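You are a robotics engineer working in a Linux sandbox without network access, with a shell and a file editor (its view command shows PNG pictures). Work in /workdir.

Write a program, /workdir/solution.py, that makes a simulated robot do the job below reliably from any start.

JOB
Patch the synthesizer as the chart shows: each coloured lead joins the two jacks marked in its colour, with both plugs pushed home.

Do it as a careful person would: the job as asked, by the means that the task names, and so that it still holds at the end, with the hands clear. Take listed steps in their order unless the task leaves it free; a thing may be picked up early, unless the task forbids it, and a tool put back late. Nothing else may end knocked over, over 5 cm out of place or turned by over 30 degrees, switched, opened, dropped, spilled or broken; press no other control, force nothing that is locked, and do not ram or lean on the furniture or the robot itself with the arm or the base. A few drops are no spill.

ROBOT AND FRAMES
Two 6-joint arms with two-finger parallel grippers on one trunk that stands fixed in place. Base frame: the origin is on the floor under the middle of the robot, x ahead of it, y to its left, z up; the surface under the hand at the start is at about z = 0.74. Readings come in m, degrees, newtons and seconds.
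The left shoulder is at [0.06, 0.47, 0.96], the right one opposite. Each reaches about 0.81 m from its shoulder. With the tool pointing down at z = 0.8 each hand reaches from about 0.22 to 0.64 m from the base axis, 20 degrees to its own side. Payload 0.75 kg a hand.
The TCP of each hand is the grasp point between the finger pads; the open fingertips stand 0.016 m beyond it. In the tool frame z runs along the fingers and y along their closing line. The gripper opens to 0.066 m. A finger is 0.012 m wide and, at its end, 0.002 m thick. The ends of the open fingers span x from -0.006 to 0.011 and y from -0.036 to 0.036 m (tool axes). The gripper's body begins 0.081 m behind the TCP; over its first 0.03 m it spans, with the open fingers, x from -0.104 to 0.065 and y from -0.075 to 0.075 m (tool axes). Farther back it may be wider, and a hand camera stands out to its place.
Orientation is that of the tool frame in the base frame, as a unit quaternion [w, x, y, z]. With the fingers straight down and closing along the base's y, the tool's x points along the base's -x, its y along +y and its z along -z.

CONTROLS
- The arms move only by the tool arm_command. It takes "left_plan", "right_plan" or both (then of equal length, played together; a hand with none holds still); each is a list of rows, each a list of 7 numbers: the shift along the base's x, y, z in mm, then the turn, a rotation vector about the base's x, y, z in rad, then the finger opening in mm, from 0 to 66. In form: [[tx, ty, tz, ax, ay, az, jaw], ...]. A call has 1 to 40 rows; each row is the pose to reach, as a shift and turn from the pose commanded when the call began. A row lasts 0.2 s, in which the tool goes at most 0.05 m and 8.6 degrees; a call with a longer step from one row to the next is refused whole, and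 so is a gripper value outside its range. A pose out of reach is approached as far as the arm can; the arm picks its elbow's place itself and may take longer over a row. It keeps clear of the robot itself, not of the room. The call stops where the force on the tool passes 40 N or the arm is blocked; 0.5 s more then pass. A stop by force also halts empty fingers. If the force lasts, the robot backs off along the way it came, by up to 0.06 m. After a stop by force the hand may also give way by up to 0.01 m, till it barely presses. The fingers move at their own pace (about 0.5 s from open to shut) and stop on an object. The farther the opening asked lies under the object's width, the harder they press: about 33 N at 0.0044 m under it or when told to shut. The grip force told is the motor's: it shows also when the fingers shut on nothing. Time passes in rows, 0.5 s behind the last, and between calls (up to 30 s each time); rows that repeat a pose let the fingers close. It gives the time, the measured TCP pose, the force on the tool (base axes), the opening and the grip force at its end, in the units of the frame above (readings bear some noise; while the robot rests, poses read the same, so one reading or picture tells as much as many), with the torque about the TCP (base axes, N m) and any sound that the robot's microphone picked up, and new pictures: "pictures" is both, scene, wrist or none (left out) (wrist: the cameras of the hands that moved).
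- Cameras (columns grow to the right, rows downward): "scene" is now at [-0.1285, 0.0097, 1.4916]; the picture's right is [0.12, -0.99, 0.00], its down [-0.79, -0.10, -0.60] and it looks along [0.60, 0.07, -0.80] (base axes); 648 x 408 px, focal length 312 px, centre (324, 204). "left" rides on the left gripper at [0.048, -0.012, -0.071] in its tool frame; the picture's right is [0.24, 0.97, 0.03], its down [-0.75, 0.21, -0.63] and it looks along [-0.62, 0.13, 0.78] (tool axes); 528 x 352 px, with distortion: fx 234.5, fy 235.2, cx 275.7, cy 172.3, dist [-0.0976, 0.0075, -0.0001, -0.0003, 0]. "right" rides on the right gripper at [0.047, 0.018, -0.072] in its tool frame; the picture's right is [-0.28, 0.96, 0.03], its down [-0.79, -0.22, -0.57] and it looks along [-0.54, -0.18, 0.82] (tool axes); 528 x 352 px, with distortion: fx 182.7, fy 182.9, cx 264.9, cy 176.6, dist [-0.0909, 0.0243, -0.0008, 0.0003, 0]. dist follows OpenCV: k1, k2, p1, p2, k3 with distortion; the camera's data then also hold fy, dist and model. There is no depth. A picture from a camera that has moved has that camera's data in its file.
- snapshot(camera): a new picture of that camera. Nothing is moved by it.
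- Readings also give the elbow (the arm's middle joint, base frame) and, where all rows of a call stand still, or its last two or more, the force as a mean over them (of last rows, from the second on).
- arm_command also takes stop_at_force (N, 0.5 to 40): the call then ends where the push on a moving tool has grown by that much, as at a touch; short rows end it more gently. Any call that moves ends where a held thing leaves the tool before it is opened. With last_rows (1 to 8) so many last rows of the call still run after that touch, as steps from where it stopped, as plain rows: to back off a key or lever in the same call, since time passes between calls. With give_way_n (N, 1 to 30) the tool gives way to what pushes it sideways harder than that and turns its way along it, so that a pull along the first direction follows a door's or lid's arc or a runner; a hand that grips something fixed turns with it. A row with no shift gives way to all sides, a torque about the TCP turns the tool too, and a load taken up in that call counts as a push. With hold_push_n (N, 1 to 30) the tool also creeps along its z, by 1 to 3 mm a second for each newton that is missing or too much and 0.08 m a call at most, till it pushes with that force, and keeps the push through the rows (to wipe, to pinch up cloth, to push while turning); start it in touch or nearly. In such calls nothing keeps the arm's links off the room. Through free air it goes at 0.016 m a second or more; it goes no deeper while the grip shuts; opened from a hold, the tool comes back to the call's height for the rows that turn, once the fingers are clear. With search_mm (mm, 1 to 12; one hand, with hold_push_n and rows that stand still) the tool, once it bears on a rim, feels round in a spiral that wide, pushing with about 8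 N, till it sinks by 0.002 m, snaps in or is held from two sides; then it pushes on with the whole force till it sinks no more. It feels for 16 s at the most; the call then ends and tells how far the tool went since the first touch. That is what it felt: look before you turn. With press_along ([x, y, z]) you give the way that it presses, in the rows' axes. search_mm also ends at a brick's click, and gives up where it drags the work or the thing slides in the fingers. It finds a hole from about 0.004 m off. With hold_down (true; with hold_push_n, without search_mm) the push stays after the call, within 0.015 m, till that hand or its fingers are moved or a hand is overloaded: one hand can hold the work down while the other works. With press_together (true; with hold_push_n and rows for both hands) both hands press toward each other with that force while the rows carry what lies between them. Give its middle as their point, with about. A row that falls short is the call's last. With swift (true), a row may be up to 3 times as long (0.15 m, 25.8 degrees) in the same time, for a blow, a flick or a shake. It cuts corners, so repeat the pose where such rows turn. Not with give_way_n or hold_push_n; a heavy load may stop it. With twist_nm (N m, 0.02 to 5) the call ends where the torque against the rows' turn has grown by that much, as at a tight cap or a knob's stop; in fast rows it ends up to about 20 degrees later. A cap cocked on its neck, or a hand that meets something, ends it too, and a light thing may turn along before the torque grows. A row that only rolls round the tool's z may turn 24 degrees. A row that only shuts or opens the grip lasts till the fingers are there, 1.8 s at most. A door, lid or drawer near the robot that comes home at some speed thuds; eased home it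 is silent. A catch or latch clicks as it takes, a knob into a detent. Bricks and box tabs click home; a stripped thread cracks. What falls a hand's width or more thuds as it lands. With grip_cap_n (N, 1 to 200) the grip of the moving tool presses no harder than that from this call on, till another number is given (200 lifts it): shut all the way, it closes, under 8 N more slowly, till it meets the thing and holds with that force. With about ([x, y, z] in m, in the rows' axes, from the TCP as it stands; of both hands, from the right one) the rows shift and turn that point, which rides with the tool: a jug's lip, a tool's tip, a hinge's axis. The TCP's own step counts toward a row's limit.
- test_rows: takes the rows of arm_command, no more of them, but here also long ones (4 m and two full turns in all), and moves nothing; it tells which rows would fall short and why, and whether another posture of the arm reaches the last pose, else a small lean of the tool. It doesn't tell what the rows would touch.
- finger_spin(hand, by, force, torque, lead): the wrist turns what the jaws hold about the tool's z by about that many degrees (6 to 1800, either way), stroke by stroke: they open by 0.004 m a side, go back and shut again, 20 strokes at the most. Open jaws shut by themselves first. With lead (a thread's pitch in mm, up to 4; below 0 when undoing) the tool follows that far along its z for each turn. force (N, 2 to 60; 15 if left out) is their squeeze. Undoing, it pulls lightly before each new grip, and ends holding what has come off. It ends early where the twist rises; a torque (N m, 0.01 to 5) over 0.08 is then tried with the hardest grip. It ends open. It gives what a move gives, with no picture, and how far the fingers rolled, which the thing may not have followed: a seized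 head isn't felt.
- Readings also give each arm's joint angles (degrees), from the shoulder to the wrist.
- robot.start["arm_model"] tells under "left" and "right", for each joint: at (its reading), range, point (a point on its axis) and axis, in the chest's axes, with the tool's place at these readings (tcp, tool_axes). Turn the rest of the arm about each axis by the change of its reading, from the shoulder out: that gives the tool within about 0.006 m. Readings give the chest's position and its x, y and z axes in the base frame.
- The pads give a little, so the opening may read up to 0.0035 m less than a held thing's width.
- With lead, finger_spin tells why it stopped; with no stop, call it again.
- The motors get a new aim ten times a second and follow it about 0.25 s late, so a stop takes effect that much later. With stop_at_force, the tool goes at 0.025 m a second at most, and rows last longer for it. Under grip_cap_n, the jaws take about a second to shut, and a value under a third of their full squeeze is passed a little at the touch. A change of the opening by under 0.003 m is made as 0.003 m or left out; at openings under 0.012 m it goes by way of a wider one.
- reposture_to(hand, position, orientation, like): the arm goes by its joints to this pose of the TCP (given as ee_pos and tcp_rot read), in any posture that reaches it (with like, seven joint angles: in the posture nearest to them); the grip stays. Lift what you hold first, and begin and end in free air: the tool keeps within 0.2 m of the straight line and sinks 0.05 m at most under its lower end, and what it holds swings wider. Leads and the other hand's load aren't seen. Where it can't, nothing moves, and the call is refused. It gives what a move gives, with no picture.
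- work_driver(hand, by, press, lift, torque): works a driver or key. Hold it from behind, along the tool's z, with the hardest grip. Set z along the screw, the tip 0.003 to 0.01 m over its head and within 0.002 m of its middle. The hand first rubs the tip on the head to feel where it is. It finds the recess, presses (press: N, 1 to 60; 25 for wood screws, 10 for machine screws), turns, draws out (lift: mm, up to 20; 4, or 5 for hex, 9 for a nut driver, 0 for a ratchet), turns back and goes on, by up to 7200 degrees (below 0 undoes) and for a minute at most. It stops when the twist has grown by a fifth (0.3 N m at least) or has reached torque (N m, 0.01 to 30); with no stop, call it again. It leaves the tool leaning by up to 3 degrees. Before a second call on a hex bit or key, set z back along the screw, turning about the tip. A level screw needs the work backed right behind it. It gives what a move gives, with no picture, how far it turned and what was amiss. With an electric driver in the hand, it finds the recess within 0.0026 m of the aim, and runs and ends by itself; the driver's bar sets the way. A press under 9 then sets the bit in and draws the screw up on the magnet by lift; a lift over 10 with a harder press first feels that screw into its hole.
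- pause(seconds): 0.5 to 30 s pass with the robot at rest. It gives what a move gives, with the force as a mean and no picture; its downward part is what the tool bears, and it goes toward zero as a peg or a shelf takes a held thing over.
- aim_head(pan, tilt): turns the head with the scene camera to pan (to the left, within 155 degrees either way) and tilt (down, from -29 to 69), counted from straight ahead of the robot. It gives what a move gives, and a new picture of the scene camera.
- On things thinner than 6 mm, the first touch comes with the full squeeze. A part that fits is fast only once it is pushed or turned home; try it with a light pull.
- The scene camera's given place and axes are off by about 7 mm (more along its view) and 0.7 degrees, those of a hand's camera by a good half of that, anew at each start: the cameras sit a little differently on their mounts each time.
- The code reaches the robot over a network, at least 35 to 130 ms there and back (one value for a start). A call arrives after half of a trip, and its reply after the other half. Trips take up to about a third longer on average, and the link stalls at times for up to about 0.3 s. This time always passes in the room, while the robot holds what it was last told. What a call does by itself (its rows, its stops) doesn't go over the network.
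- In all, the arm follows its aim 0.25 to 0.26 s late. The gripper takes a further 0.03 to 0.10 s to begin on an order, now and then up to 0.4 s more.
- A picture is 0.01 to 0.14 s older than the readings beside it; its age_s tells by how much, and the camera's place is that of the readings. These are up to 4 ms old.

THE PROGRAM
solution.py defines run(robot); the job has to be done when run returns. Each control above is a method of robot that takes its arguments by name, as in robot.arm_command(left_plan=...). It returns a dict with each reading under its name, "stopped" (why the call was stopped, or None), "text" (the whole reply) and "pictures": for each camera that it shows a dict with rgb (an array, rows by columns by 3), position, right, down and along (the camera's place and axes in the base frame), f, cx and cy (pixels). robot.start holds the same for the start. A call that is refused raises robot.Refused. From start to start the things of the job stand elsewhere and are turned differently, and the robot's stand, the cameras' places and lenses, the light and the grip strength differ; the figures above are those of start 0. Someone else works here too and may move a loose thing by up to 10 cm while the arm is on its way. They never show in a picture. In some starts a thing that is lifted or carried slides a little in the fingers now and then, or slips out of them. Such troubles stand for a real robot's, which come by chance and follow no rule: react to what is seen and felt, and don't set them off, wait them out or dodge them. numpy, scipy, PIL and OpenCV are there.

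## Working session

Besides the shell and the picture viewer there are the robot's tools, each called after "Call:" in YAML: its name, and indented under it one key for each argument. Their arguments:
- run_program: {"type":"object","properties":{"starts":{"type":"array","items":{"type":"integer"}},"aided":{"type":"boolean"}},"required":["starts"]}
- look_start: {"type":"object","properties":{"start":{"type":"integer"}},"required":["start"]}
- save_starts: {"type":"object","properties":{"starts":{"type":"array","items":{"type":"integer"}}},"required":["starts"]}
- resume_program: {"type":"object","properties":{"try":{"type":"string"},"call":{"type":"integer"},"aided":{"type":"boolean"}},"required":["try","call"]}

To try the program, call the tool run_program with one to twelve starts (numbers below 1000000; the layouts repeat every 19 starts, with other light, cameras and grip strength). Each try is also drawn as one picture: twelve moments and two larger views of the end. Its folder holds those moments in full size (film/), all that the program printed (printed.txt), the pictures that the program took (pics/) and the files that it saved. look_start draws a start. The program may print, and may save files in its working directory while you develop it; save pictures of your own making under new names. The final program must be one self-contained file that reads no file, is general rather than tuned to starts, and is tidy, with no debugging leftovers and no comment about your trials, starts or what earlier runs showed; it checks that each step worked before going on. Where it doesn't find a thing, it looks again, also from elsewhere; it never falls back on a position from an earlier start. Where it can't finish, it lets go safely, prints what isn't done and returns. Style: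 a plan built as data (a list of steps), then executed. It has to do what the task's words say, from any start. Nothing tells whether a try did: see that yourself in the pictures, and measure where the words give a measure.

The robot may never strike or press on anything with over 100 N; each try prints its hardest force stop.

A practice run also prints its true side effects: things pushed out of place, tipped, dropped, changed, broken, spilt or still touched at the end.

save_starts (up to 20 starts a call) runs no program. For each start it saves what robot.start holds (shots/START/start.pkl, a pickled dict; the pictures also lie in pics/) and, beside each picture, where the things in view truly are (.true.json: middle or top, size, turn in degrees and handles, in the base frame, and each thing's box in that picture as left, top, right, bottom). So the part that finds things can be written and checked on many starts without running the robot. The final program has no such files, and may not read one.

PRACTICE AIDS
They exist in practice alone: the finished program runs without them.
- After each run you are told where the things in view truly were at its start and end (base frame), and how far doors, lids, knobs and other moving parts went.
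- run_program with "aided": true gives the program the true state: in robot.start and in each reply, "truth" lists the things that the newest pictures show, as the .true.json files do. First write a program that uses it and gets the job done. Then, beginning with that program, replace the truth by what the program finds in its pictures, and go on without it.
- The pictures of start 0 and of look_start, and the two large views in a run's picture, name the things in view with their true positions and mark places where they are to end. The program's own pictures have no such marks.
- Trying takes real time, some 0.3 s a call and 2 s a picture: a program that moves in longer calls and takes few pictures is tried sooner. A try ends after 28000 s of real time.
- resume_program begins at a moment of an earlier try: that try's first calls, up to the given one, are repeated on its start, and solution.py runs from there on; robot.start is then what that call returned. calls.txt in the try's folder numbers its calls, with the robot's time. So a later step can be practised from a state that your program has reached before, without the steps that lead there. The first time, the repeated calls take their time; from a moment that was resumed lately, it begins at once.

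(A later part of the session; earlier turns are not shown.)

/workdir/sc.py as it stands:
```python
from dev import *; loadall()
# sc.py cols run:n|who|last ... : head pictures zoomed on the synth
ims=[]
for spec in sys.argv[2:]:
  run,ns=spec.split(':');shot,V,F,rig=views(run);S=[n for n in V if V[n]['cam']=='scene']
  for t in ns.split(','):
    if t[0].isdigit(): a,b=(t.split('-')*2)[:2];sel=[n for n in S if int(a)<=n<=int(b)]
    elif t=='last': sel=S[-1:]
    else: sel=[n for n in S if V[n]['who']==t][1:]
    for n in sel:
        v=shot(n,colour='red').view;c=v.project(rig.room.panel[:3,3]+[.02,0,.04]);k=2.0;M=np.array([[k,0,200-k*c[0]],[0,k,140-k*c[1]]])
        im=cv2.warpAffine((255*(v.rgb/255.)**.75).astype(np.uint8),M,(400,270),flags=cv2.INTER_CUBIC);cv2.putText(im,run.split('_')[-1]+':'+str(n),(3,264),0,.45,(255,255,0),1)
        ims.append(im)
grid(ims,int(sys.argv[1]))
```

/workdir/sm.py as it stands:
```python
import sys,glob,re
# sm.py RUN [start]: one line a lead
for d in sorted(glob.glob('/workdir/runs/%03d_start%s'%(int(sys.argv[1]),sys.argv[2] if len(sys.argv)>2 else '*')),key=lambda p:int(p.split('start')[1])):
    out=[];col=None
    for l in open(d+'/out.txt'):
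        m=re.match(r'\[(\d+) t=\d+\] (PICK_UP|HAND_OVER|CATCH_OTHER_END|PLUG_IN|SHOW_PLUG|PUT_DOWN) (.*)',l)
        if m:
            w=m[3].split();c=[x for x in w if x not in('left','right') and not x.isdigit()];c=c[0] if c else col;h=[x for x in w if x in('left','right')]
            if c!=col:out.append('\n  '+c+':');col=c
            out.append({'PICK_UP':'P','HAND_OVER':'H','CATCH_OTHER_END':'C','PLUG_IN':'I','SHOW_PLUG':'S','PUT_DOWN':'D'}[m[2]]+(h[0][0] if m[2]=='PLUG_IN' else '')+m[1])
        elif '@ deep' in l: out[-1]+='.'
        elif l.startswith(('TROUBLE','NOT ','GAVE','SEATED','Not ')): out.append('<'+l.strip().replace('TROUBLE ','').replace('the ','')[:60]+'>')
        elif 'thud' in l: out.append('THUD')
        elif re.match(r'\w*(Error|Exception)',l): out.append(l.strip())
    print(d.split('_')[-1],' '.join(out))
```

Call:
run_program:
  starts: [0,1,3,4,7,9,10,12]

```text
start 0: the program ran to its end; ended at 961 s after 655 calls; force stops 1, the hardest at 40 N; side effects: patch green a is still touched; picture: runs/030_start0/film.png
truly, at the start (base frame, m): red patch lead middle [0.455, -0.305, 0.743]; red plug middle [0.41, -0.213, 0.747], turned 5.0 degrees; red plug middle [0.47, -0.182, 0.747], turned 179.0 degrees; orange patch lead middle [0.455, 0.467, 0.743]; orange plug middle [0.398, 0.38, 0.747], turned -9.0 degrees; orange plug middle [0.447, 0.344, 0.747], turned 147.0 degrees; yellow patch lead middle [0.321, 0.441, 0.743]; yellow plug middle [0.33, 0.324, 0.747], turned -169.0 degrees; yellow plug middle [0.383, 0.348, 0.747], turned -158.0 degrees; green patch lead middle [0.613, 0.449, 0.743]; green plug middle [0.578, 0.348, 0.747], turned 162.0 degrees; green plug middle [0.593, 0.337, 0.747],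 turned 15.0 degrees; teal patch lead middle [0.677, 0.425, 0.743]; teal plug middle [0.637, 0.321, 0.747], turned 75.0 degrees; teal plug middle [0.688, 0.31, 0.747], turned 171.0 degrees; blue patch lead middle [0.501, -0.273, 0.745]
truly, at the end (base frame, m): red patch lead middle [0.526, 0.197, 0.843]; red plug middle [0.569, 0.221, 0.803], turned 61.0 degrees; red plug middle [0.562, 0.139, 0.803], turned 120.0 degrees; orange patch lead middle [0.576, 0.158, 0.827]; orange plug middle [0.525, 0.225, 0.803], turned 109.0 degrees; orange plug middle [0.558, 0.098, 0.804], turned -12.0 degrees; yellow patch lead middle [0.538, 0.147, 0.909]; yellow plug middle [0.517, 0.143, 0.803], turned -45.0 degrees; yellow plug middle [0.566, 0.18, 0.803], turned 58.0 degrees; green patch lead middle [0.453, 0.137, 1.096]; green plug middle [0.456, 0.169, 1.179], turned 46.0 degrees; green plug middle [0.443, 0.124, 0.912], turned -62.0 degrees; teal patch lead middle [0.677, 0.425, 0.743]; teal plug middle [0.639, 0.321, 0.747], turned 1.0 degrees; teal plug middle [0.688, 0.31, 0.747], turned 169.0 degrees; blue patch lead middle [0.638, -0.134, 0.752]

start 1: the program ran to its end; ended at 817 s after 549 calls; force stops 0; side effects: patch green a is still touched; picture: runs/030_start1/film.png
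truly, at the start (base frame, m): red patch lead middle [0.263, -0.35, 0.745]; red plug middle [0.302, -0.251, 0.749], turned -33.0 degrees; red plug middle [0.328, -0.253, 0.749], turned 129.0 degrees; orange patch lead middle [0.38, 0.383, 0.747]; orange plug middle [0.333, 0.262, 0.749], turned -165.0 degrees; orange plug middle [0.358, 0.314, 0.749], turned 122.0 degrees; yellow patch lead middle [0.297, 0.457, 0.745]; yellow plug middle [0.292, 0.339, 0.749], turned 11.0 degrees; yellow plug middle [0.317, 0.353, 0.749], turned -2.0 degrees; green patch lead middle [0.519, 0.397, 0.745]; green plug middle [0.502, 0.27, 0.749], turned -19.0 degrees; green plug middle [0.499, 0.326, 0.749], turned 149.0 degrees; teal patch lead middle [0.592, 0.413, 0.745]; teal plug middle [0.603, 0.291, 0.749], turned -179.0 degrees; teal plug middle [0.681, 0.341, 0.749], turned 56.0 degrees; blue patch lead middle [0.43, -0.323, 0.745]
truly, at the end (base frame, m): red patch lead middle [0.511, 0.146, 0.833]; red plug middle [0.458, 0.106, 0.806], turned 150.0 degrees; red plug middle [0.467, 0.19, 0.806], turned 61.0 degrees; orange patch lead middle [0.49, 0.139, 0.846]; orange plug middle [0.454, 0.063, 0.806], turned 57.0 degrees; orange plug middle [0.421, 0.195, 0.806], turned 79.0 degrees; yellow patch lead middle [0.47, 0.093, 0.889]; yellow plug middle [0.412, 0.111, 0.806], turned -8.0 degrees; yellow plug middle [0.463, 0.148, 0.807], turned 83.0 degrees; green patch lead middle [0.398, 0.148, 1.103]; green plug middle [0.402, 0.175, 1.187], turned 52.0 degrees; green plug middle [0.397, 0.129, 0.917], turned 8.0 degrees; teal patch lead middle [0.591, 0.413, 0.745]; teal plug middle [0.604, 0.291, 0.749], turned 133.0 degrees; teal plug middle [0.681, 0.341, 0.749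], turned 56.0 degrees; blue patch lead middle [0.431, -0.322, 0.745]

start 3: the program ran to its end; ended at 788 s after 516 calls; force stops 4, the hardest at 40 N; side effects: patch green is still touched; picture: runs/030_start3/film.png
truly, at the start (base frame, m): red patch lead middle [0.265, -0.342, 0.748]; red plug middle [0.336, -0.243, 0.752], turned -24.0 degrees; red plug middle [0.358, -0.292, 0.752], turned -55.0 degrees; orange patch lead middle [0.465, 0.433, 0.748]; orange plug middle [0.418, 0.333, 0.752], turned 121.0 degrees; orange plug middle [0.441, 0.319, 0.752], turned -6.0 degrees; yellow patch lead middle [0.363, 0.347, 0.748]; yellow plug middle [0.31, 0.246, 0.752], turned -4.0 degrees; yellow plug middle [0.344, 0.235, 0.752], turned -7.0 degrees; green patch lead middle [0.583, 0.421, 0.748]; green plug middle [0.547, 0.323, 0.752], turned 172.0 degrees; green plug middle [0.562, 0.304, 0.752], turned 2.0 degrees; teal patch lead middle [0.694, 0.382, 0.748]; teal plug middle [0.658, 0.266, 0.752], turned -4.0 degrees; teal plug middle [0.729, 0.274, 0.752], turned 12.0 degrees; blue patch lead middle [0.405, -0.334, 0.748]
truly, at the end (base frame, m): red patch lead middle [0.531, 0.114, 0.839]; red plug middle [0.564, 0.165, 0.811], turned 56.0 degrees; red plug middle [0.544, 0.081, 0.811], turned 151.0 degrees; orange patch lead middle [0.569, 0.108, 0.84]; orange plug middle [0.518, 0.176, 0.811], turned 108.0 degrees; orange plug middle [0.533, 0.038, 0.811], turned 20.0 degrees; yellow patch lead middle [0.538, 0.067, 0.837]; yellow plug middle [0.554, 0.123, 0.812], turned 67.0 degrees; yellow plug middle [0.498, 0.092, 0.811], turned -16.0 degrees; green patch lead middle [0.475, 0.075, 0.919]; green plug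 middle [0.523, -0.004, 0.812], turned -1.0 degrees; green plug middle [0.451, 0.104, 0.825], turned 120.0 degrees; teal patch lead middle [0.695, 0.382, 0.748]; teal plug middle [0.729, 0.274, 0.752], turned 14.0 degrees; blue patch lead middle [0.412, -0.334, 0.748]; blue plug middle [0.418, -0.219, 0.752], turned 0.0 degrees
EXC

start 4: the program ran to its end; ended at 1921 s after 1255 calls; force stops 0; side effects: none; picture: runs/030_start4/film.png
truly, at the start (base frame, m): red patch lead middle [0.444, -0.348, 0.739]; red plug middle [0.401, -0.256, 0.744], turned 177.0 degrees; red plug middle [0.48, -0.219, 0.744], turned 164.0 degrees; orange patch lead middle [0.415, 0.433, 0.74]; orange plug middle [0.398, 0.319, 0.744], turned -53.0 degrees; orange plug middle [0.434, 0.32, 0.744], turned 3.0 degrees; yellow patch lead middle [0.364, 0.335, 0.739]; yellow plug middle [0.319, 0.229, 0.744], turned 28.0 degrees; yellow plug middle [0.354, 0.22, 0.744], turned -3.0 degrees; green patch lead middle [0.54, 0.374, 0.739]; green plug middle [0.51, 0.257, 0.744], turned 37.0 degrees; green plug middle [0.567, 0.265, 0.744], turned 25.0 degrees; teal patch lead middle [0.701, 0.357, 0.739]; teal plug middle [0.611, 0.274, 0.744], turned -18.0 degrees; teal plug middle [0.733, 0.23, 0.744], turned 180.0 degrees; blue patch lead middle [0.505, -0.408, 0.739]
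truly, at the end (base frame, m): red patch lead middle [0.5, 0.12, 0.831]; red plug middle [0.52, 0.177, 0.805], turned 62.0 degrees; orange patch lead middle [0.545, 0.119, 0.857]; orange plug middle [0.471, 0.18, 0.805], turned 109.0 degrees; yellow patch lead middle [0.538, 0.076, 0.871]; green patch lead middle [0.498, 0.076, 0.86]; green plug middle [0.416, 0.093, 0.805], turned 85.0 degrees; teal patch lead middle [0.461, 0.031, 0.843]; teal plug middle [0.457, -0.045, 0.805], turned 130.0 degrees; teal plug middle [0.463, 0.045, 0.808], turned 15.0 degrees; blue patch lead middle [0.476, 0.059, 0.862]; blue plug middle [0.414, 0.048, 0.805], turned -160.0 degrees; purple patch lead middle [0.477, 0.019, 0.839]; purple plug middle [0.411, 0.003, 0.805], turned -144.0 degrees; pink patch lead middle [0.441, -0.053, 0.839]; pink plug middle [0.408, -0.042, 0.808], turned -109.0 degrees

start 7: the program ran to its end; ended at 277 s after 199 calls; force stops 0; side effects: patch red a is still touched; picture: runs/030_start7/film.png
truly, at the start (base frame, m): red patch lead middle [0.375, -0.244, 0.736]; red plug middle [0.328, -0.148, 0.74], turned 14.0 degrees; red plug middle [0.365, -0.126, 0.74], turned 21.0 degrees; orange patch lead middle [0.399, 0.492, 0.736]; orange plug middle [0.365, 0.392, 0.74], turned 174.0 degrees; orange plug middle [0.405, 0.37, 0.74], turned 142.0 degrees; yellow patch lead middle [0.316, 0.464, 0.736]; yellow plug middle [0.276, 0.357, 0.74], turned 2.0 degrees; yellow plug middle [0.348, 0.348, 0.74], turned 14.0 degrees; green patch lead middle [0.543, 0.489, 0.736]; green plug middle [0.507, 0.389, 0.74], turned 172.0 degrees; green plug middle [0.53, 0.372, 0.74], turned 159.0 degrees; teal patch lead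 middle [0.689, 0.413, 0.736]; teal plug middle [0.578, 0.386, 0.74], turned -27.0 degrees; teal plug middle [0.614, 0.319, 0.74], turned 128.0 degrees; blue patch lead middle [0.44, -0.265, 0.736]
truly, at the end (base frame, m): red patch lead middle [0.4, 0.162, 1.104]; red plug middle [0.403, 0.188, 1.187], turned -1.0 degrees; red plug middle [0.416, 0.153, 0.915], turned 70.0 degrees; orange patch lead middle [0.399, 0.492, 0.736]; orange plug middle [0.365, 0.392, 0.74], turned 174.0 degrees; orange plug middle [0.405, 0.37, 0.74], turned 142.0 degrees; yellow patch lead middle [0.316, 0.464, 0.736]; yellow plug middle [0.276, 0.357, 0.74], turned 2.0 degrees; yellow plug middle [0.348, 0.348, 0.74], turned 14.0 degrees; green patch lead middle [0.543, 0.489, 0.736]; green plug middle [0.507, 0.389, 0.74], turned 172.0 degrees; green plug middle [0.53, 0.372, 0.74], turned 159.0 degrees; teal patch lead middle [0.689, 0.413, 0.736]; teal plug middle [0.578, 0.386, 0.74], turned -27.0 degrees; teal plug middle [0.614, 0.319, 0.74], turned 128.0 degrees; blue patch lead middle [0.44, -0.265, 0.736]

start 9: the program ran to its end; ended at 272 s after 199 calls; force stops 0; side effects: patch red a is still touched; picture: runs/030_start9/film.png
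truly, at the start (base frame, m): red patch lead middle [0.405, -0.299, 0.738]; red plug middle [0.411, -0.187, 0.742], turned 164.0 degrees; red plug middle [0.446, -0.195, 0.742], turned 149.0 degrees; orange patch lead middle [0.437, 0.441, 0.741]; orange plug middle [0.398, 0.382, 0.742], turned -3.0 degrees; orange plug middle [0.39, 0.319, 0.742], turned -50.0 degrees; yellow patch lead middle [0.323, 0.455, 0.738]; yellow plug middle [0.312, 0.344, 0.742], turned 171.0 degrees; yellow plug middle [0.374, 0.349, 0.741], turned -170.0 degrees; green patch lead middle [0.591, 0.482, 0.738]; green plug middle [0.556, 0.376, 0.742], turned 16.0 degrees; green plug middle [0.591, 0.37, 0.742], turned 163.0 degrees; teal patch lead middle [0.669, 0.46, 0.738]; teal plug middle [0.618, 0.347, 0.742], turned -10.0 degrees; teal plug middle [0.728, 0.358, 0.742], turned 61.0 degrees; blue patch lead middle [0.509, -0.266, 0.738]
truly, at the end (base frame, m): red patch lead middle [0.425, 0.155, 1.097]; red plug middle [0.428, 0.181, 1.18], turned 2.0 degrees; red plug middle [0.441, 0.147, 0.911], turned 77.0 degrees; orange patch lead middle [0.437, 0.441, 0.741]; orange plug middle [0.398, 0.382, 0.742], turned -3.0 degrees; orange plug middle [0.39, 0.319, 0.742], turned -50.0 degrees; yellow patch lead middle [0.323, 0.455, 0.738]; yellow plug middle [0.312, 0.344, 0.742], turned 171.0 degrees; yellow plug middle [0.374, 0.349, 0.741], turned -170.0 degrees; green patch lead middle [0.591, 0.482, 0.738]; green plug middle [0.556, 0.376, 0.742], turned 16.0 degrees; green plug middle [0.591, 0.37, 0.742], turned 163.0 degrees; teal patch lead middle [0.669, 0.46, 0.738]; teal plug middle [0.618, 0.347, 0.742], turned -10.0 degrees; teal plug middle [0.728, 0.358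, 0.742], turned 61.0 degrees; blue patch lead middle [0.517, -0.263, 0.738]

start 10: the program ran to its end; ended at 913 s after 583 calls; force stops 0; side effects: patch yellow a on the floor; patch yellow b on the floor; picture: runs/030_start10/film.png
truly, at the start (base frame, m): red patch lead middle [0.365, -0.384, 0.746]; red plug middle [0.324, -0.276, 0.75], turned 27.0 degrees; red plug middle [0.37, -0.27, 0.75], turned 11.0 degrees; orange patch lead middle [0.247, 0.36, 0.746]; orange plug middle [0.242, 0.245, 0.75], turned 36.0 degrees; orange plug middle [0.277, 0.249, 0.75], turned 40.0 degrees; yellow patch lead middle [0.302, 0.458, 0.746]; yellow plug middle [0.25, 0.356, 0.75], turned 163.0 degrees; yellow plug middle [0.286, 0.345, 0.75], turned 8.0 degrees; green patch lead middle [0.518, 0.426, 0.746]; green plug middle [0.47, 0.319, 0.75], turned 2.0 degrees; green plug middle [0.561, 0.31, 0.75], turned -176.0 degrees; teal patch lead middle [0.606, 0.391, 0.746]; teal plug middle [0.607, 0.285, 0.75], turned 27.0 degrees; teal plug middle [0.649, 0.279, 0.75], turned 19.0 degrees; blue patch lead middle [0.407, -0.301, 0.746]
truly, at the end (base frame, m): red patch lead middle [0.404, 0.146, 0.84]; red plug middle [0.439, 0.189, 0.809], turned 54.0 degrees; red plug middle [0.434, 0.101, 0.809], turned 138.0 degrees; orange patch lead middle [0.411, 0.122, 0.912]; orange plug middle [0.432, 0.058, 0.809], turned 79.0 degrees; orange plug middle [0.391, 0.191, 0.81], turned 111.0 degrees; green patch lead middle [0.518, 0.426, 0.746]; green plug middle [0.47, 0.319, 0.75], turned 2.0 degrees; green plug middle [0.561, 0.31, 0.75], turned -176.0 degrees; teal patch lead middle [0.606, 0.391, 0.746]; teal plug middle [0.607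, 0.285, 0.75], turned 27.0 degrees; teal plug middle [0.649, 0.279, 0.75], turned 19.0 degrees; blue patch lead middle [0.411, -0.304, 0.746]; blue plug middle [0.376, -0.19, 0.75], turned 21.0 degrees; blue plug middle [0.476, -0.203, 0.75], turned -6.0 degrees; purple patch lead middle [0.496, -0.348, 0.746]

start 12: the program ran to its end; ended at 523 s after 356 calls; force stops 0; side effects: patch orange b is still touched; picture: runs/030_start12/film.png
truly, at the start (base frame, m): red patch lead middle [0.352, -0.424, 0.753]; red plug middle [0.307, -0.311, 0.756], turned 12.0 degrees; red plug middle [0.359, -0.316, 0.756], turned -2.0 degrees; orange patch lead middle [0.464, 0.326, 0.751]; orange plug middle [0.418, 0.219, 0.756], turned -4.0 degrees; orange plug middle [0.451, 0.215, 0.756], turned -14.0 degrees; yellow patch lead middle [0.395, 0.372, 0.751]; yellow plug middle [0.351, 0.267, 0.756], turned 0.0 degrees; yellow plug middle [0.386, 0.258, 0.756], turned -2.0 degrees; green patch lead middle [0.623, 0.292, 0.751]; green plug middle [0.587, 0.189, 0.756], turned 164.0 degrees; green plug middle [0.601, 0.18, 0.756], turned 150.0 degrees; teal patch lead middle [0.626, 0.327, 0.753]; teal plug middle [0.631, 0.198, 0.756], turned 3.0 degrees; teal plug middle [0.666, 0.241, 0.756], turned 1.0 degrees; blue patch lead middle [0.388, -0.413, 0.751]
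truly, at the end (base frame, m): red patch lead middle [0.489, 0.036, 0.84]; red plug middle [0.494, 0.109, 0.815], turned 62.0 degrees; red plug middle [0.474, 0.025, 0.818], turned 156.0 degrees; orange patch lead middle [0.408, 0.136, 1.105]; orange plug middle [0.417, 0.138, 0.913], turned -47.0 degrees; orange plug middle [0.421, 0.174, 1.192], turned 63.0 degrees; yellow patch lead middle [0.395, 0.372, 0.751]; yellow plug middle [0.351, 0.267, 0.756], turned 0.0 degrees; yellow plug middle [0.386, 0.258, 0.756], turned -2.0 degrees; green patch lead middle [0.623, 0.292, 0.751]; green plug middle [0.587, 0.189, 0.756], turned 164.0 degrees; green plug middle [0.601, 0.18, 0.756], turned 150.0 degrees; teal patch lead middle [0.626, 0.327, 0.753]; teal plug middle [0.631, 0.198, 0.756], turned 3.0 degrees; teal plug middle [0.666, 0.241, 0.756], turned 1.0 degrees; blue patch lead middle [0.404, -0.401, 0.751]
```

```bash
cd /workdir && python sm.py 30 | cut -c1-330 && python sc.py 4 30_0:last 30_1:last 30_3:last 30_4:overlook
```

```text
start0 
  red: P74 H89 C101 <right hand missed plug> C123 <right hand missed plug> C142 <right hand missed plug> C161 Il177. H198 Il210. 
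  orange: P232 H247 H257 C269 <right hand missed plug> C291 <right hand missed plug> C310 Il326. H345 Il357. 
  yellow: P380 H395 H405 C417 <right hand missed plug> C439 Il455. H478 <a move was stopped: stopped in row 10 (left hand): force on > H483 Il495. 
  green: P518 H535 H545 C557 <right hand missed plug> C579 <right hand missed plug> C598 <right hand missed plug> C617 <right hand missed plug> C636 <right hand missed plug> <GAVE UP green> <SEATED 6>
start1 
  red: P74 H89 C101 Il120. H140 Il152. 
  orange: P175 H190 THUD H200 C212 Il231. H249 Il261. 
  yellow: P284 H299 H309 C321 <right hand missed plug> C343 Il359. H378 Il390. 
  green: P414 H429 H439 C451 <right hand missed plug> C473 <right hand missed plug> C492 <right hand missed plug> C511 <right hand missed plug> C530 <right hand missed plug> <GAVE UP green> <SEATED 6>
start3 
  red: P74 H89 C101 Il120. H138 Il150. 
  orange: P174 H193 H203 C215 Il242. H263 Il275. 
  yellow: P294 H309 H319 C331 Il350. H368 Il380. 
  green: P399 H414 H424 C436 Il455. H476 Il488. 
  blue: P510 <a move was stopped: stopped in row 4 (left hand): force on t> P514 <a move was stopped: stopped in row 4 (left hand): force on t>
start4 
  red: P74 H89 C101 Il120. H142 Il154. 
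  orange: P178 H193 H203 C215 Il234. H253 Il265. 
  yellow: P289 H304 H314 C326 Il345. H368 Il380. 
  green: P403 H418 C430 Ir449. H470 Ir482. 
  blue: P505 H520 H530 C542 Ir561. H582 Ir594. 
  purple: P618 H633 H643 C655 Ir674. H693 Ir705. 
  teal: P728 H743 C755 Ir774. H794 Ir806. <NOT SNAPPED teal 11> 
  pink: P839 H854 H864 C876 <left hand missed plug> C898 Ir914. H933 Ir945. <NOT SNAPPED pink 21> 
  white: P976 <no white plug was found that can be picked up> P1032 <no white plug was found that can be picked up> P1087 <no white plug was found that can be picked up> P1143 <no white plug was found that can be picked up> P1199 <no white plug was found that can be picked up> <GAVE UP white> <SEATED 16>
start7 
  red: P74 H89 C101 <right hand missed plug> C123 <right hand missed plug> C142 <right hand missed plug> C161 <right hand missed plug> C180 <right hand missed plug> <GAVE UP red> <SEATED 0>
start9 
  red: P74 H89 C101 <right hand missed plug> C123 <right hand missed plug> C142 <right hand missed plug> C161 <right hand missed plug> C180 <right hand missed plug> <GAVE UP red> <SEATED 0>
start10 
  red: P74 H89 C101 <right hand missed plug> C123 Il139. H158 Il170. 
  orange: P191 H206 THUD H216 C228 Il247. H268 Il280. 
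  yellow: P303 <no yellow plug was found that can be picked up> P359 <no yellow plug was found that can be picked up> P415 <no yellow plug was found that can be picked up> P471 <no yellow plug was found that can be picked up> P527 <no yellow plug was found that can be picked up> <GAVE UP yellow> <SEATED 4>
start12 
  red: P74 H89 C101 <right hand missed plug> C123 <right hand missed plug> C142 Il158. H180 Il192. <NOT SNAPPED red 2> 
  orange: P221 H236 H246 C258 <right hand missed plug> C280 <right hand missed plug> C299 <right hand missed plug> C318 <right hand missed plug> C337 <right hand missed plug> <GAVE UP orange> <SEATED 2>
```

View /workdir/v/a.png

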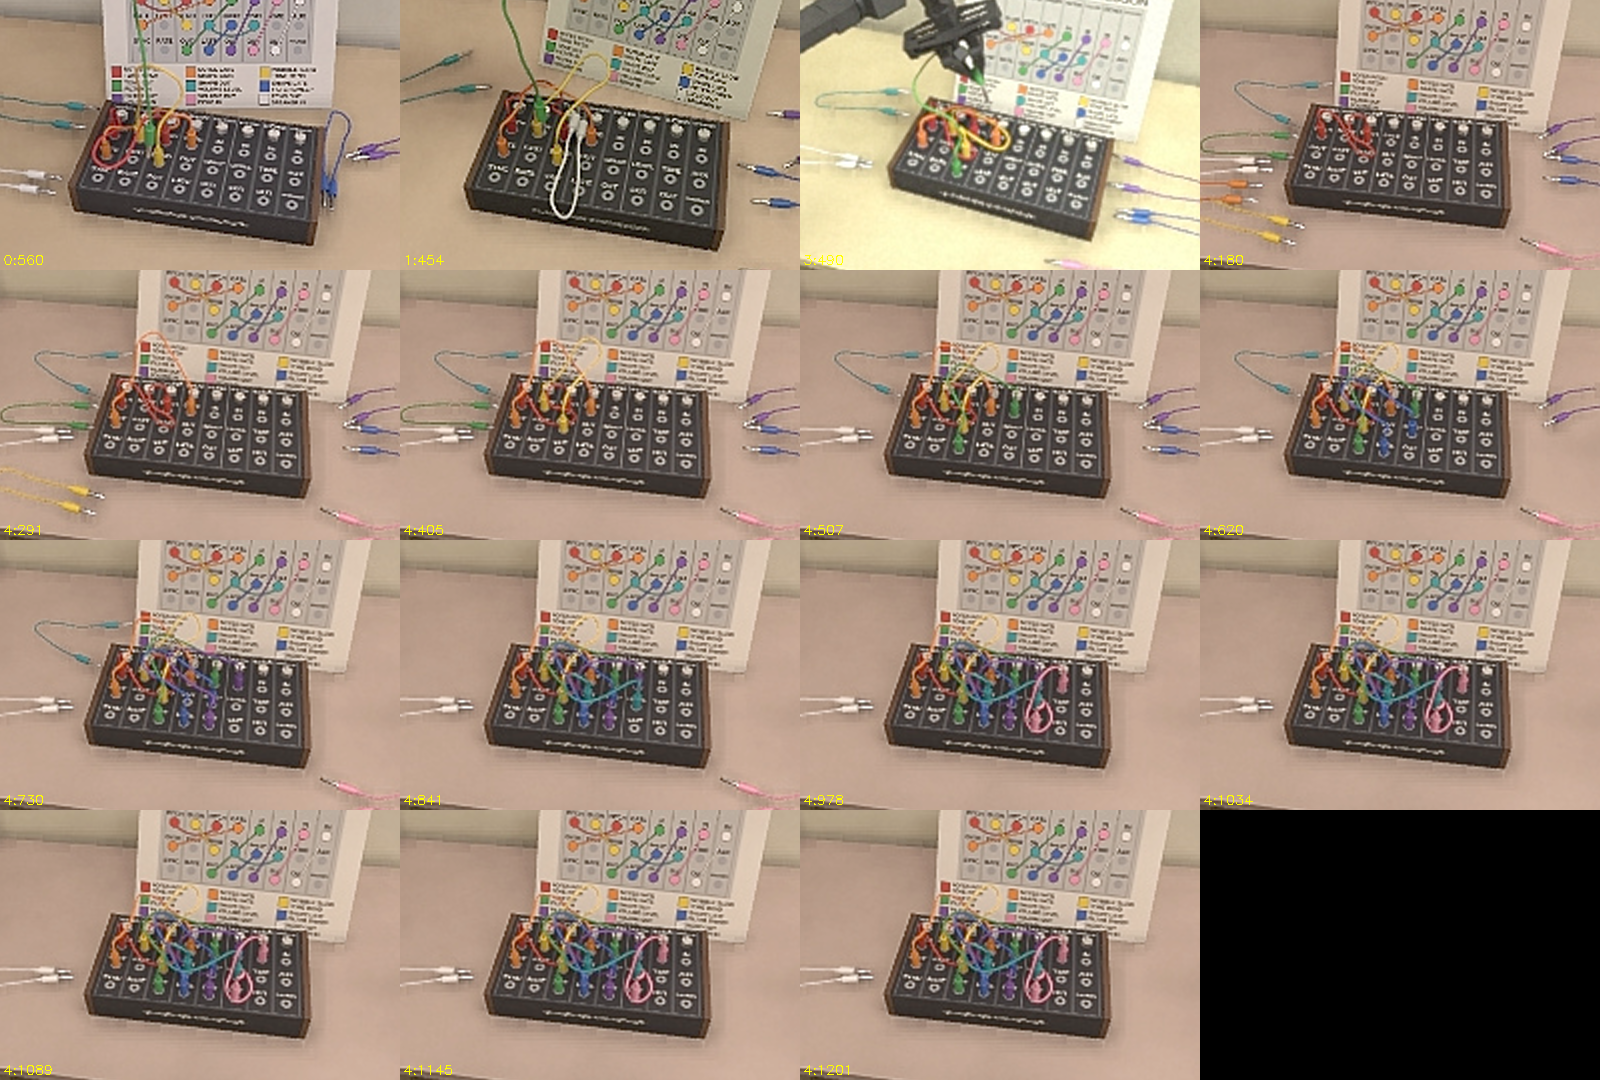

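```bash
cd /workdir && wc -l src/*.py && cat src/hand.py
```

```text
  176 src/arm.py
  113 src/calib.py
   61 src/cam.py
   72 src/chart.py
   56 src/colour.py
  210 src/hand.py
  195 src/kin.py
  144 src/panel.py
  213 src/pick.py
   83 src/plan.py
  178 src/plug.py
  186 src/room.py
  162 src/seat.py
 1849 total


# ---------------------------------------------------------------------------------------------- from hand to hand

PIN_SLANT = 1.25
PIVOT = -0.008 * UP    # the point about which a plug turns between the fingertips
BLOOM = 1.02           # so much larger a plug looks between the dark fingers


def upright(values):
    """Plug poses from place, lean about x and y, and the heading of the hand that holds it."""
    return pose(turn(values[..., 3:6] * LEVEL) @ leaning(values[..., 5], 0), values[..., :3])


def rolled(plug, angle):
    return plug @ pose(about(Z, -angle))


def dangling(arm, place):
    """A plug that hangs straight down, for an arm that comes to it from its shoulder."""
    return pose(leaning(bearing(place - arm.kin.shoulder), 0), place)


def holding(arm, plug):
    """Joint angles that bring the held plug to a pose."""
    return arm.kin.solve(plug @ inverse(arm.held))


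def droop(room, plug):
    """How plainly the cable leaves a plug away from the hand on its x side, from -1 to 1."""
    pull = -UP if room.anchor is None else unit(unit((room.jacks[room.anchor] - plug[..., :3, 3]) * LEVEL) * 0.5 - UP)
    return -dot(pull, plug[..., :3, 0])


def ill_hung(room, ends):
    """The cost of a lead's end hanging other than just clear of the panel, or where it might fall off the table."""
    local = apply(inverse(room.panel), ends)
    return excess(-local[:, 0], 0.04, 0.04) + excess(-ends[:, 0], -0.38, 0.04) + ((local[:, 2] - 0.12) / 0.02) ** 2


def see_plug(rig, arm, colour, shots, guess, spread, slack, part=WHOLE):
    """Add a new shot to the earlier ones, and fit the plug to them all."""
    shots.insert(0, rig.shot(arm, colour, part))
    plug, scores = find_plug(shots, guess, spread, slack)
    if scores[0] < 0.35:
        raise Trouble("the %s hand does not see the %s plug" % (arm.hand, colour))
    return plug


def take(rig, arm, hold, slant, plug):
    rig.go(arm, grasp(plug, hold, slant, 0.015), grasp(plug, hold, slant), speed=0.04)
    close_on(rig, arm, hold, plug, plug[:3, 0])


def plan_meeting(rig, giver, hold, slant):
    """Where a hand takes a plug over: the plug's pose as the giver holds it, as the taker will, and the slant."""
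    room, taker = rig.room, rig.other(giver)
    freedom = 0.02 if hold is READY else 0.25

    def cost(v):
        given = upright(v)
        taken = rolled(given, v[:, 6] - v[:, 5])
        postures = {giver: holding(giver, given), taker: taker.kin.solve(grasp(taken, hold, v[:, 7]))}
        before = {giver: postures[giver], taker: taker.kin.solve(grasp(taken, hold, v[:, 7], 0.06))}
        total = (crowding(rig, postures, {giver: 1000 * giver.hold.width + 10, taker: hold.jaw}) + taker.kin.strain(before[taker])
                 + giver.kin.strain(holding(giver, given @ pose(position=[0.04, 0, 0]))) + ((v[:, 7] - slant) / freedom) ** 2
                 + excess(-droop(room, given), -0.1, 0.1) + excess(-droop(room, taken), -0.15, 0.1) * (hold is READY)
                 + excess(np.cos(v[:, 6] - v[:, 5]), -0.3, 0.15) + excess(-np.cos(v[:, 6] - v[:, 5]), 0.8, 0.2) * (hold is READY)
                 + dot(v[:, 3:5], v[:, 3:5]) * (hold is READY))
        if room.anchor is not None:
            return total + excess(slack(given, room.home(room.anchor), room.size), 0.06, 0.03)
        return total + ill_hung(room, hanging(given, room.size)[:, -2])

    place = meeting_place(room, taker.side)
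    leans = [(0, 0.2)] if hold is READY else [(0, 0.3), (0, 1.2), (0.8 * giver.side, 0.5)]
    values = feasible(cost, [[*place, *lean, -giver.side * a, giver.side * (2.1 - a), slant] for lean in leans for a in (0.6, 1.4)],
                      [0.05, 0.06, 0.03, 0.2, 0.2, 0.4, 0.4, freedom], 800, 14)
    return upright(values), rolled(upright(values), values[6] - values[5]), values[7]


def see_held(rig, arm, colour):
    """Measure where the plug sits in the hand, and tell how far it has slid (None if it is not seen)."""
    shot = Shot(rig.look(arm).at(arm.mount), arm.tint, colour, rig.room.size * BLOOM, BODY_ONLY, KNOWN)
    held, scores = find_plug([shot], centred(arm.held, arm.hold), [0.002, 0.015, 0.002, 0.001, 0.002])
    if scores[0] < 0.25:
        return None
    sight, change = unit(held[:3, 3] - shot.view.eye), apply(held, PIVOT) - apply(arm.held, PIVOT)
    arm.held = shifted(held, -0.4 * sight * dot(sight, change))
    return abs(np.cross(sight, change)[1])


def see_slant(rig, arm, colour, doubt):
    """A hand's own camera cannot tell how its plug slants, but the other hand's can."""
    guess = arm.tool @ arm.held
    plug, scores = find_plug([rig.shot(rig.other(arm), colour, FRONT_ONLY)], guess, [doubt, 0.003, 0.003, 0.003, 0.003])
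    if scores[0] > 0.45:
        arm.held = arm.held @ pose(about(Y, np.arcsin(dot(plug[:3, 2], guess[:3, 0]))), PIVOT) @ pose(position=-PIVOT)
    if (see_held(rig, arm, colour) is None and scores[0] <= 0.45) or not 0.1 < arm.held[0, 2] < 0.68:
        arm.hold = BY_BODY


def meeting_place(room, side):
    return [0.4, 0.1 * side, 1.2] if room.anchor is None else room.jacks[room.anchor] + [-0.13, 0, 0.14]


def show_plug(rig, arm, colour):
    """Hold a plug that may have turned in the fingers before the other hand's camera."""
    helper = rig.other(arm)
    beside = pose(position=[-0.01, -0.04 * np.sign(helper.mount[1, 3]) * bool(helper.hold), 0])

    def postures(v):
        tool = grasp(rolled(upright(v), v[..., 6] - v[..., 5]), BY_PIN, v[..., 7], 0.055) @ beside
        return {arm: holding(arm, upright(v)), helper: helper.kin.solve(tool)}

    def cost(v):
        return (crowding(rig, postures(v), wary=0.01) + (np.cos(v[:, 6] - v[:, 5]) / 0.3 + 1) ** 2
                + ((v[:, 7] - PIN_SLANT) / 0.3) ** 2 + 5 * dot(v[:, 3:5], v[:, 3:5]))

    helper.jaw = 0.0 if helper.hold else WIDE
    travel(rig, postures(feasible(cost, [*meeting_place(rig.room, 0), 0, 0, -arm.side, arm.side, PIN_SLANT],
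                                  [0.05, 0.06, 0.03, 0.2, 0.2, 0.4, 0.4, 0.2], 600, 12)), 0.15)
    see_slant(rig, arm, colour, 0.25)


def hand_over(rig, giver, colour, hold, slant):
    """Pass the plug that one hand holds to the other hand."""
    taker = rig.other(giver)
    given, taken, slant = plan_meeting(rig, giver, hold, slant)
    taker.jaw, shots, offering = hold.jaw + 16, [], holding(giver, given)
    travel(rig, {giver: offering, taker: side_view(rig, taker, taken, hold, slant, 0.06, offering)}, 0.15)
    rig.call("pause", seconds=0.5)
    plug = see_plug(rig, taker, colour, shots, taken, [0.2, 0.2, 0.007, 0.007, 0.007], 0.0005, WHOLE if hold is READY else ENDS_ONLY)
    taker.jaw = hold.jaw
    rig.go(taker, grasp(plug, hold, slant, 0.05), grasp(plug, hold, slant, 0.025))
    take(rig, taker, hold, slant, see_plug(rig, taker, colour, shots, plug, [0.1, 0.1, 0.004, 0.004, 0.004], 0.0005))
    let_go(rig, giver, 1000 * giver.hold.width + 10)
    rig.go(giver, shifted(giver.tool, given[:3, 0] * 0.025))
    giver.jaw = WIDE if hold is READY else giver.jaw
    rig.go(giver, shifted(giver.tool, given[:3, 0] * 0.015))
    if hold is READY:
        see_slant(rig, taker, colour, 0.08)


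def plan_catch(rig, arm, plug):
    """How an arm best takes a dangling plug by its pin: the plug's pose rolled to suit, and the slant."""
    def cost(v):
        near, far = (arm.kin.solve(grasp(rolled(plug, v[:, 0]), BY_PIN, v[:, 1], short)) for short in (0, 0.05))
        return (crowding(rig, {arm: near}, {arm: BY_PIN.jaw}) + arm.kin.strain(far) + ((v[:, 1] - PIN_SLANT) / 0.2) ** 2
                + 0.3 * length(far - arm.q) + (wrap(v[:, 0] + aside) / 0.4) ** 2)

    aside = bearing(-plug[:3, 0]) - bearing(plug[:3, 3] - arm.kin.shoulder)
    roll, slant = feasible(cost, [0, PIN_SLANT], [0.6, 0.15], 200, 5)
    return rolled(plug, roll), slant


def side_view(rig, arm, plug, hold, slant, short, fixed=None):
    """Joint angles from which an arm sees a plug from another side than it will take it from."""
    rolls = np.array([-0.6, -0.45, -0.3, 0.3, 0.45, 0.6])
    postures = arm.kin.solve(grasp(rolled(plug, rolls), hold, slant, short))
    return postures[np.argmin(crowding(rig, {arm: postures}, wary=0.01, fixed=fixed) - 4 * np.abs(rolls))]


def watch_swing(rig, arm, colour, plug):
    """A dangling plug's pose amid its swing, and how far it swings toward the hand and away."""
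    seen, phases = [], []
    for _ in range(4):
        phases.append(rig.call("pause", seconds=0.65)["time"] * np.sqrt(9.81 / CABLE_LENGTH))
        seen.append(see_plug(rig, arm, colour, [], plug, [0.04, 0.06, 0.008, 0.008, 0.002], 0.001))
    terms = np.vstack([vector(1, np.cos(phases), np.sin(phases)), 0.1 * np.eye(3)[1:]])
    waves = np.linalg.lstsq(terms, np.vstack([apply(inverse(plug), np.array(seen)[:, :3, 3]), np.zeros((2, 3))]))[0]
    return pose(frame(np.mean(seen, axis=0)[:3, 2], plug[:3, 0]), apply(plug, waves[0])), length(waves[1:, 0])


def wind_lead(rig, arm):
    """Lead the hanging cable half way round its plug. That undoes the turn of twist that patching gives it."""
    room, helper, path = rig.room, rig.other(arm), []
    plug = arm.tool @ arm.held

    def cost(v):
        end = hanging(upright(v), room.size)[:, -2]
        catch = helper.kin.solve(grasp(rolled(dangling(helper, end), 0.4 * helper.side), BY_PIN, PIN_SLANT, -0.02))
        return (crowding(rig, {arm: holding(arm, upright(v))}) + (length(v[:, 3:5] - lean) / 0.07) ** 2 + ill_hung(room, end)
                + excess(-droop(room, upright(v)), -0.2, 0.05) + helper.kin.strain(catch) + (length(v[:, :3] - plug[:3, 3]) / 0.08) ** 2)

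    travel(rig, {helper: parked(helper)})
    for fall in (-1.4 * arm.side, -2.9 * arm.side):
        lean = 0.3 * heading(fall + np.pi / 2)[:2]
        path.append(holding(arm, upright(feasible(cost, [*plug[:3, 3], *lean, 0.7 * fall], [0.03, 0.03, 0.02, 0.1, 0.1, 0.3], 300))))
    rig.move({arm: path}, 0.05)


def catch_other_end(rig, worker, colour):
    """While the working hand holds one plug up, the other hand takes the dangling one by its pin."""
    helper, shots = rig.other(worker), []
    if (worker.tool @ worker.held)[0, 2] < 0.12:
        wind_lead(rig, worker)
    plug, slant = plan_catch(rig, helper, dangling(helper, hanging(worker.tool @ worker.held, rig.room.size)[-2]))
    helper.jaw = WIDE
    travel(rig, {helper: side_view(rig, helper, shifted(plug, UP * 0.07), BY_PIN, 0.9, 0.08)})
    plug = see_plug(rig, helper, colour, shots, plug, [0.15, 0.15, 0.025, 0.025, 0.015], 0.004)
    for short in (0.05, 0.025):
        plug, slant = plan_catch(rig, helper, plug)
        travel(rig, {helper: helper.kin.solve(grasp(plug, BY_PIN, slant, short))}, 0.1)
        plug = see_plug(rig, helper, colour, shots, plug, [0.15, 0.15, 0.008, 0.008, 0.006], 0.004)
    for _ in range(6):
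        plug, swing = watch_swing(rig, helper, colour, plug)
        if swing < 0.004:
            break
    helper.jaw = BY_PIN.jaw
    take(rig, helper, BY_PIN, slant, plug)
```

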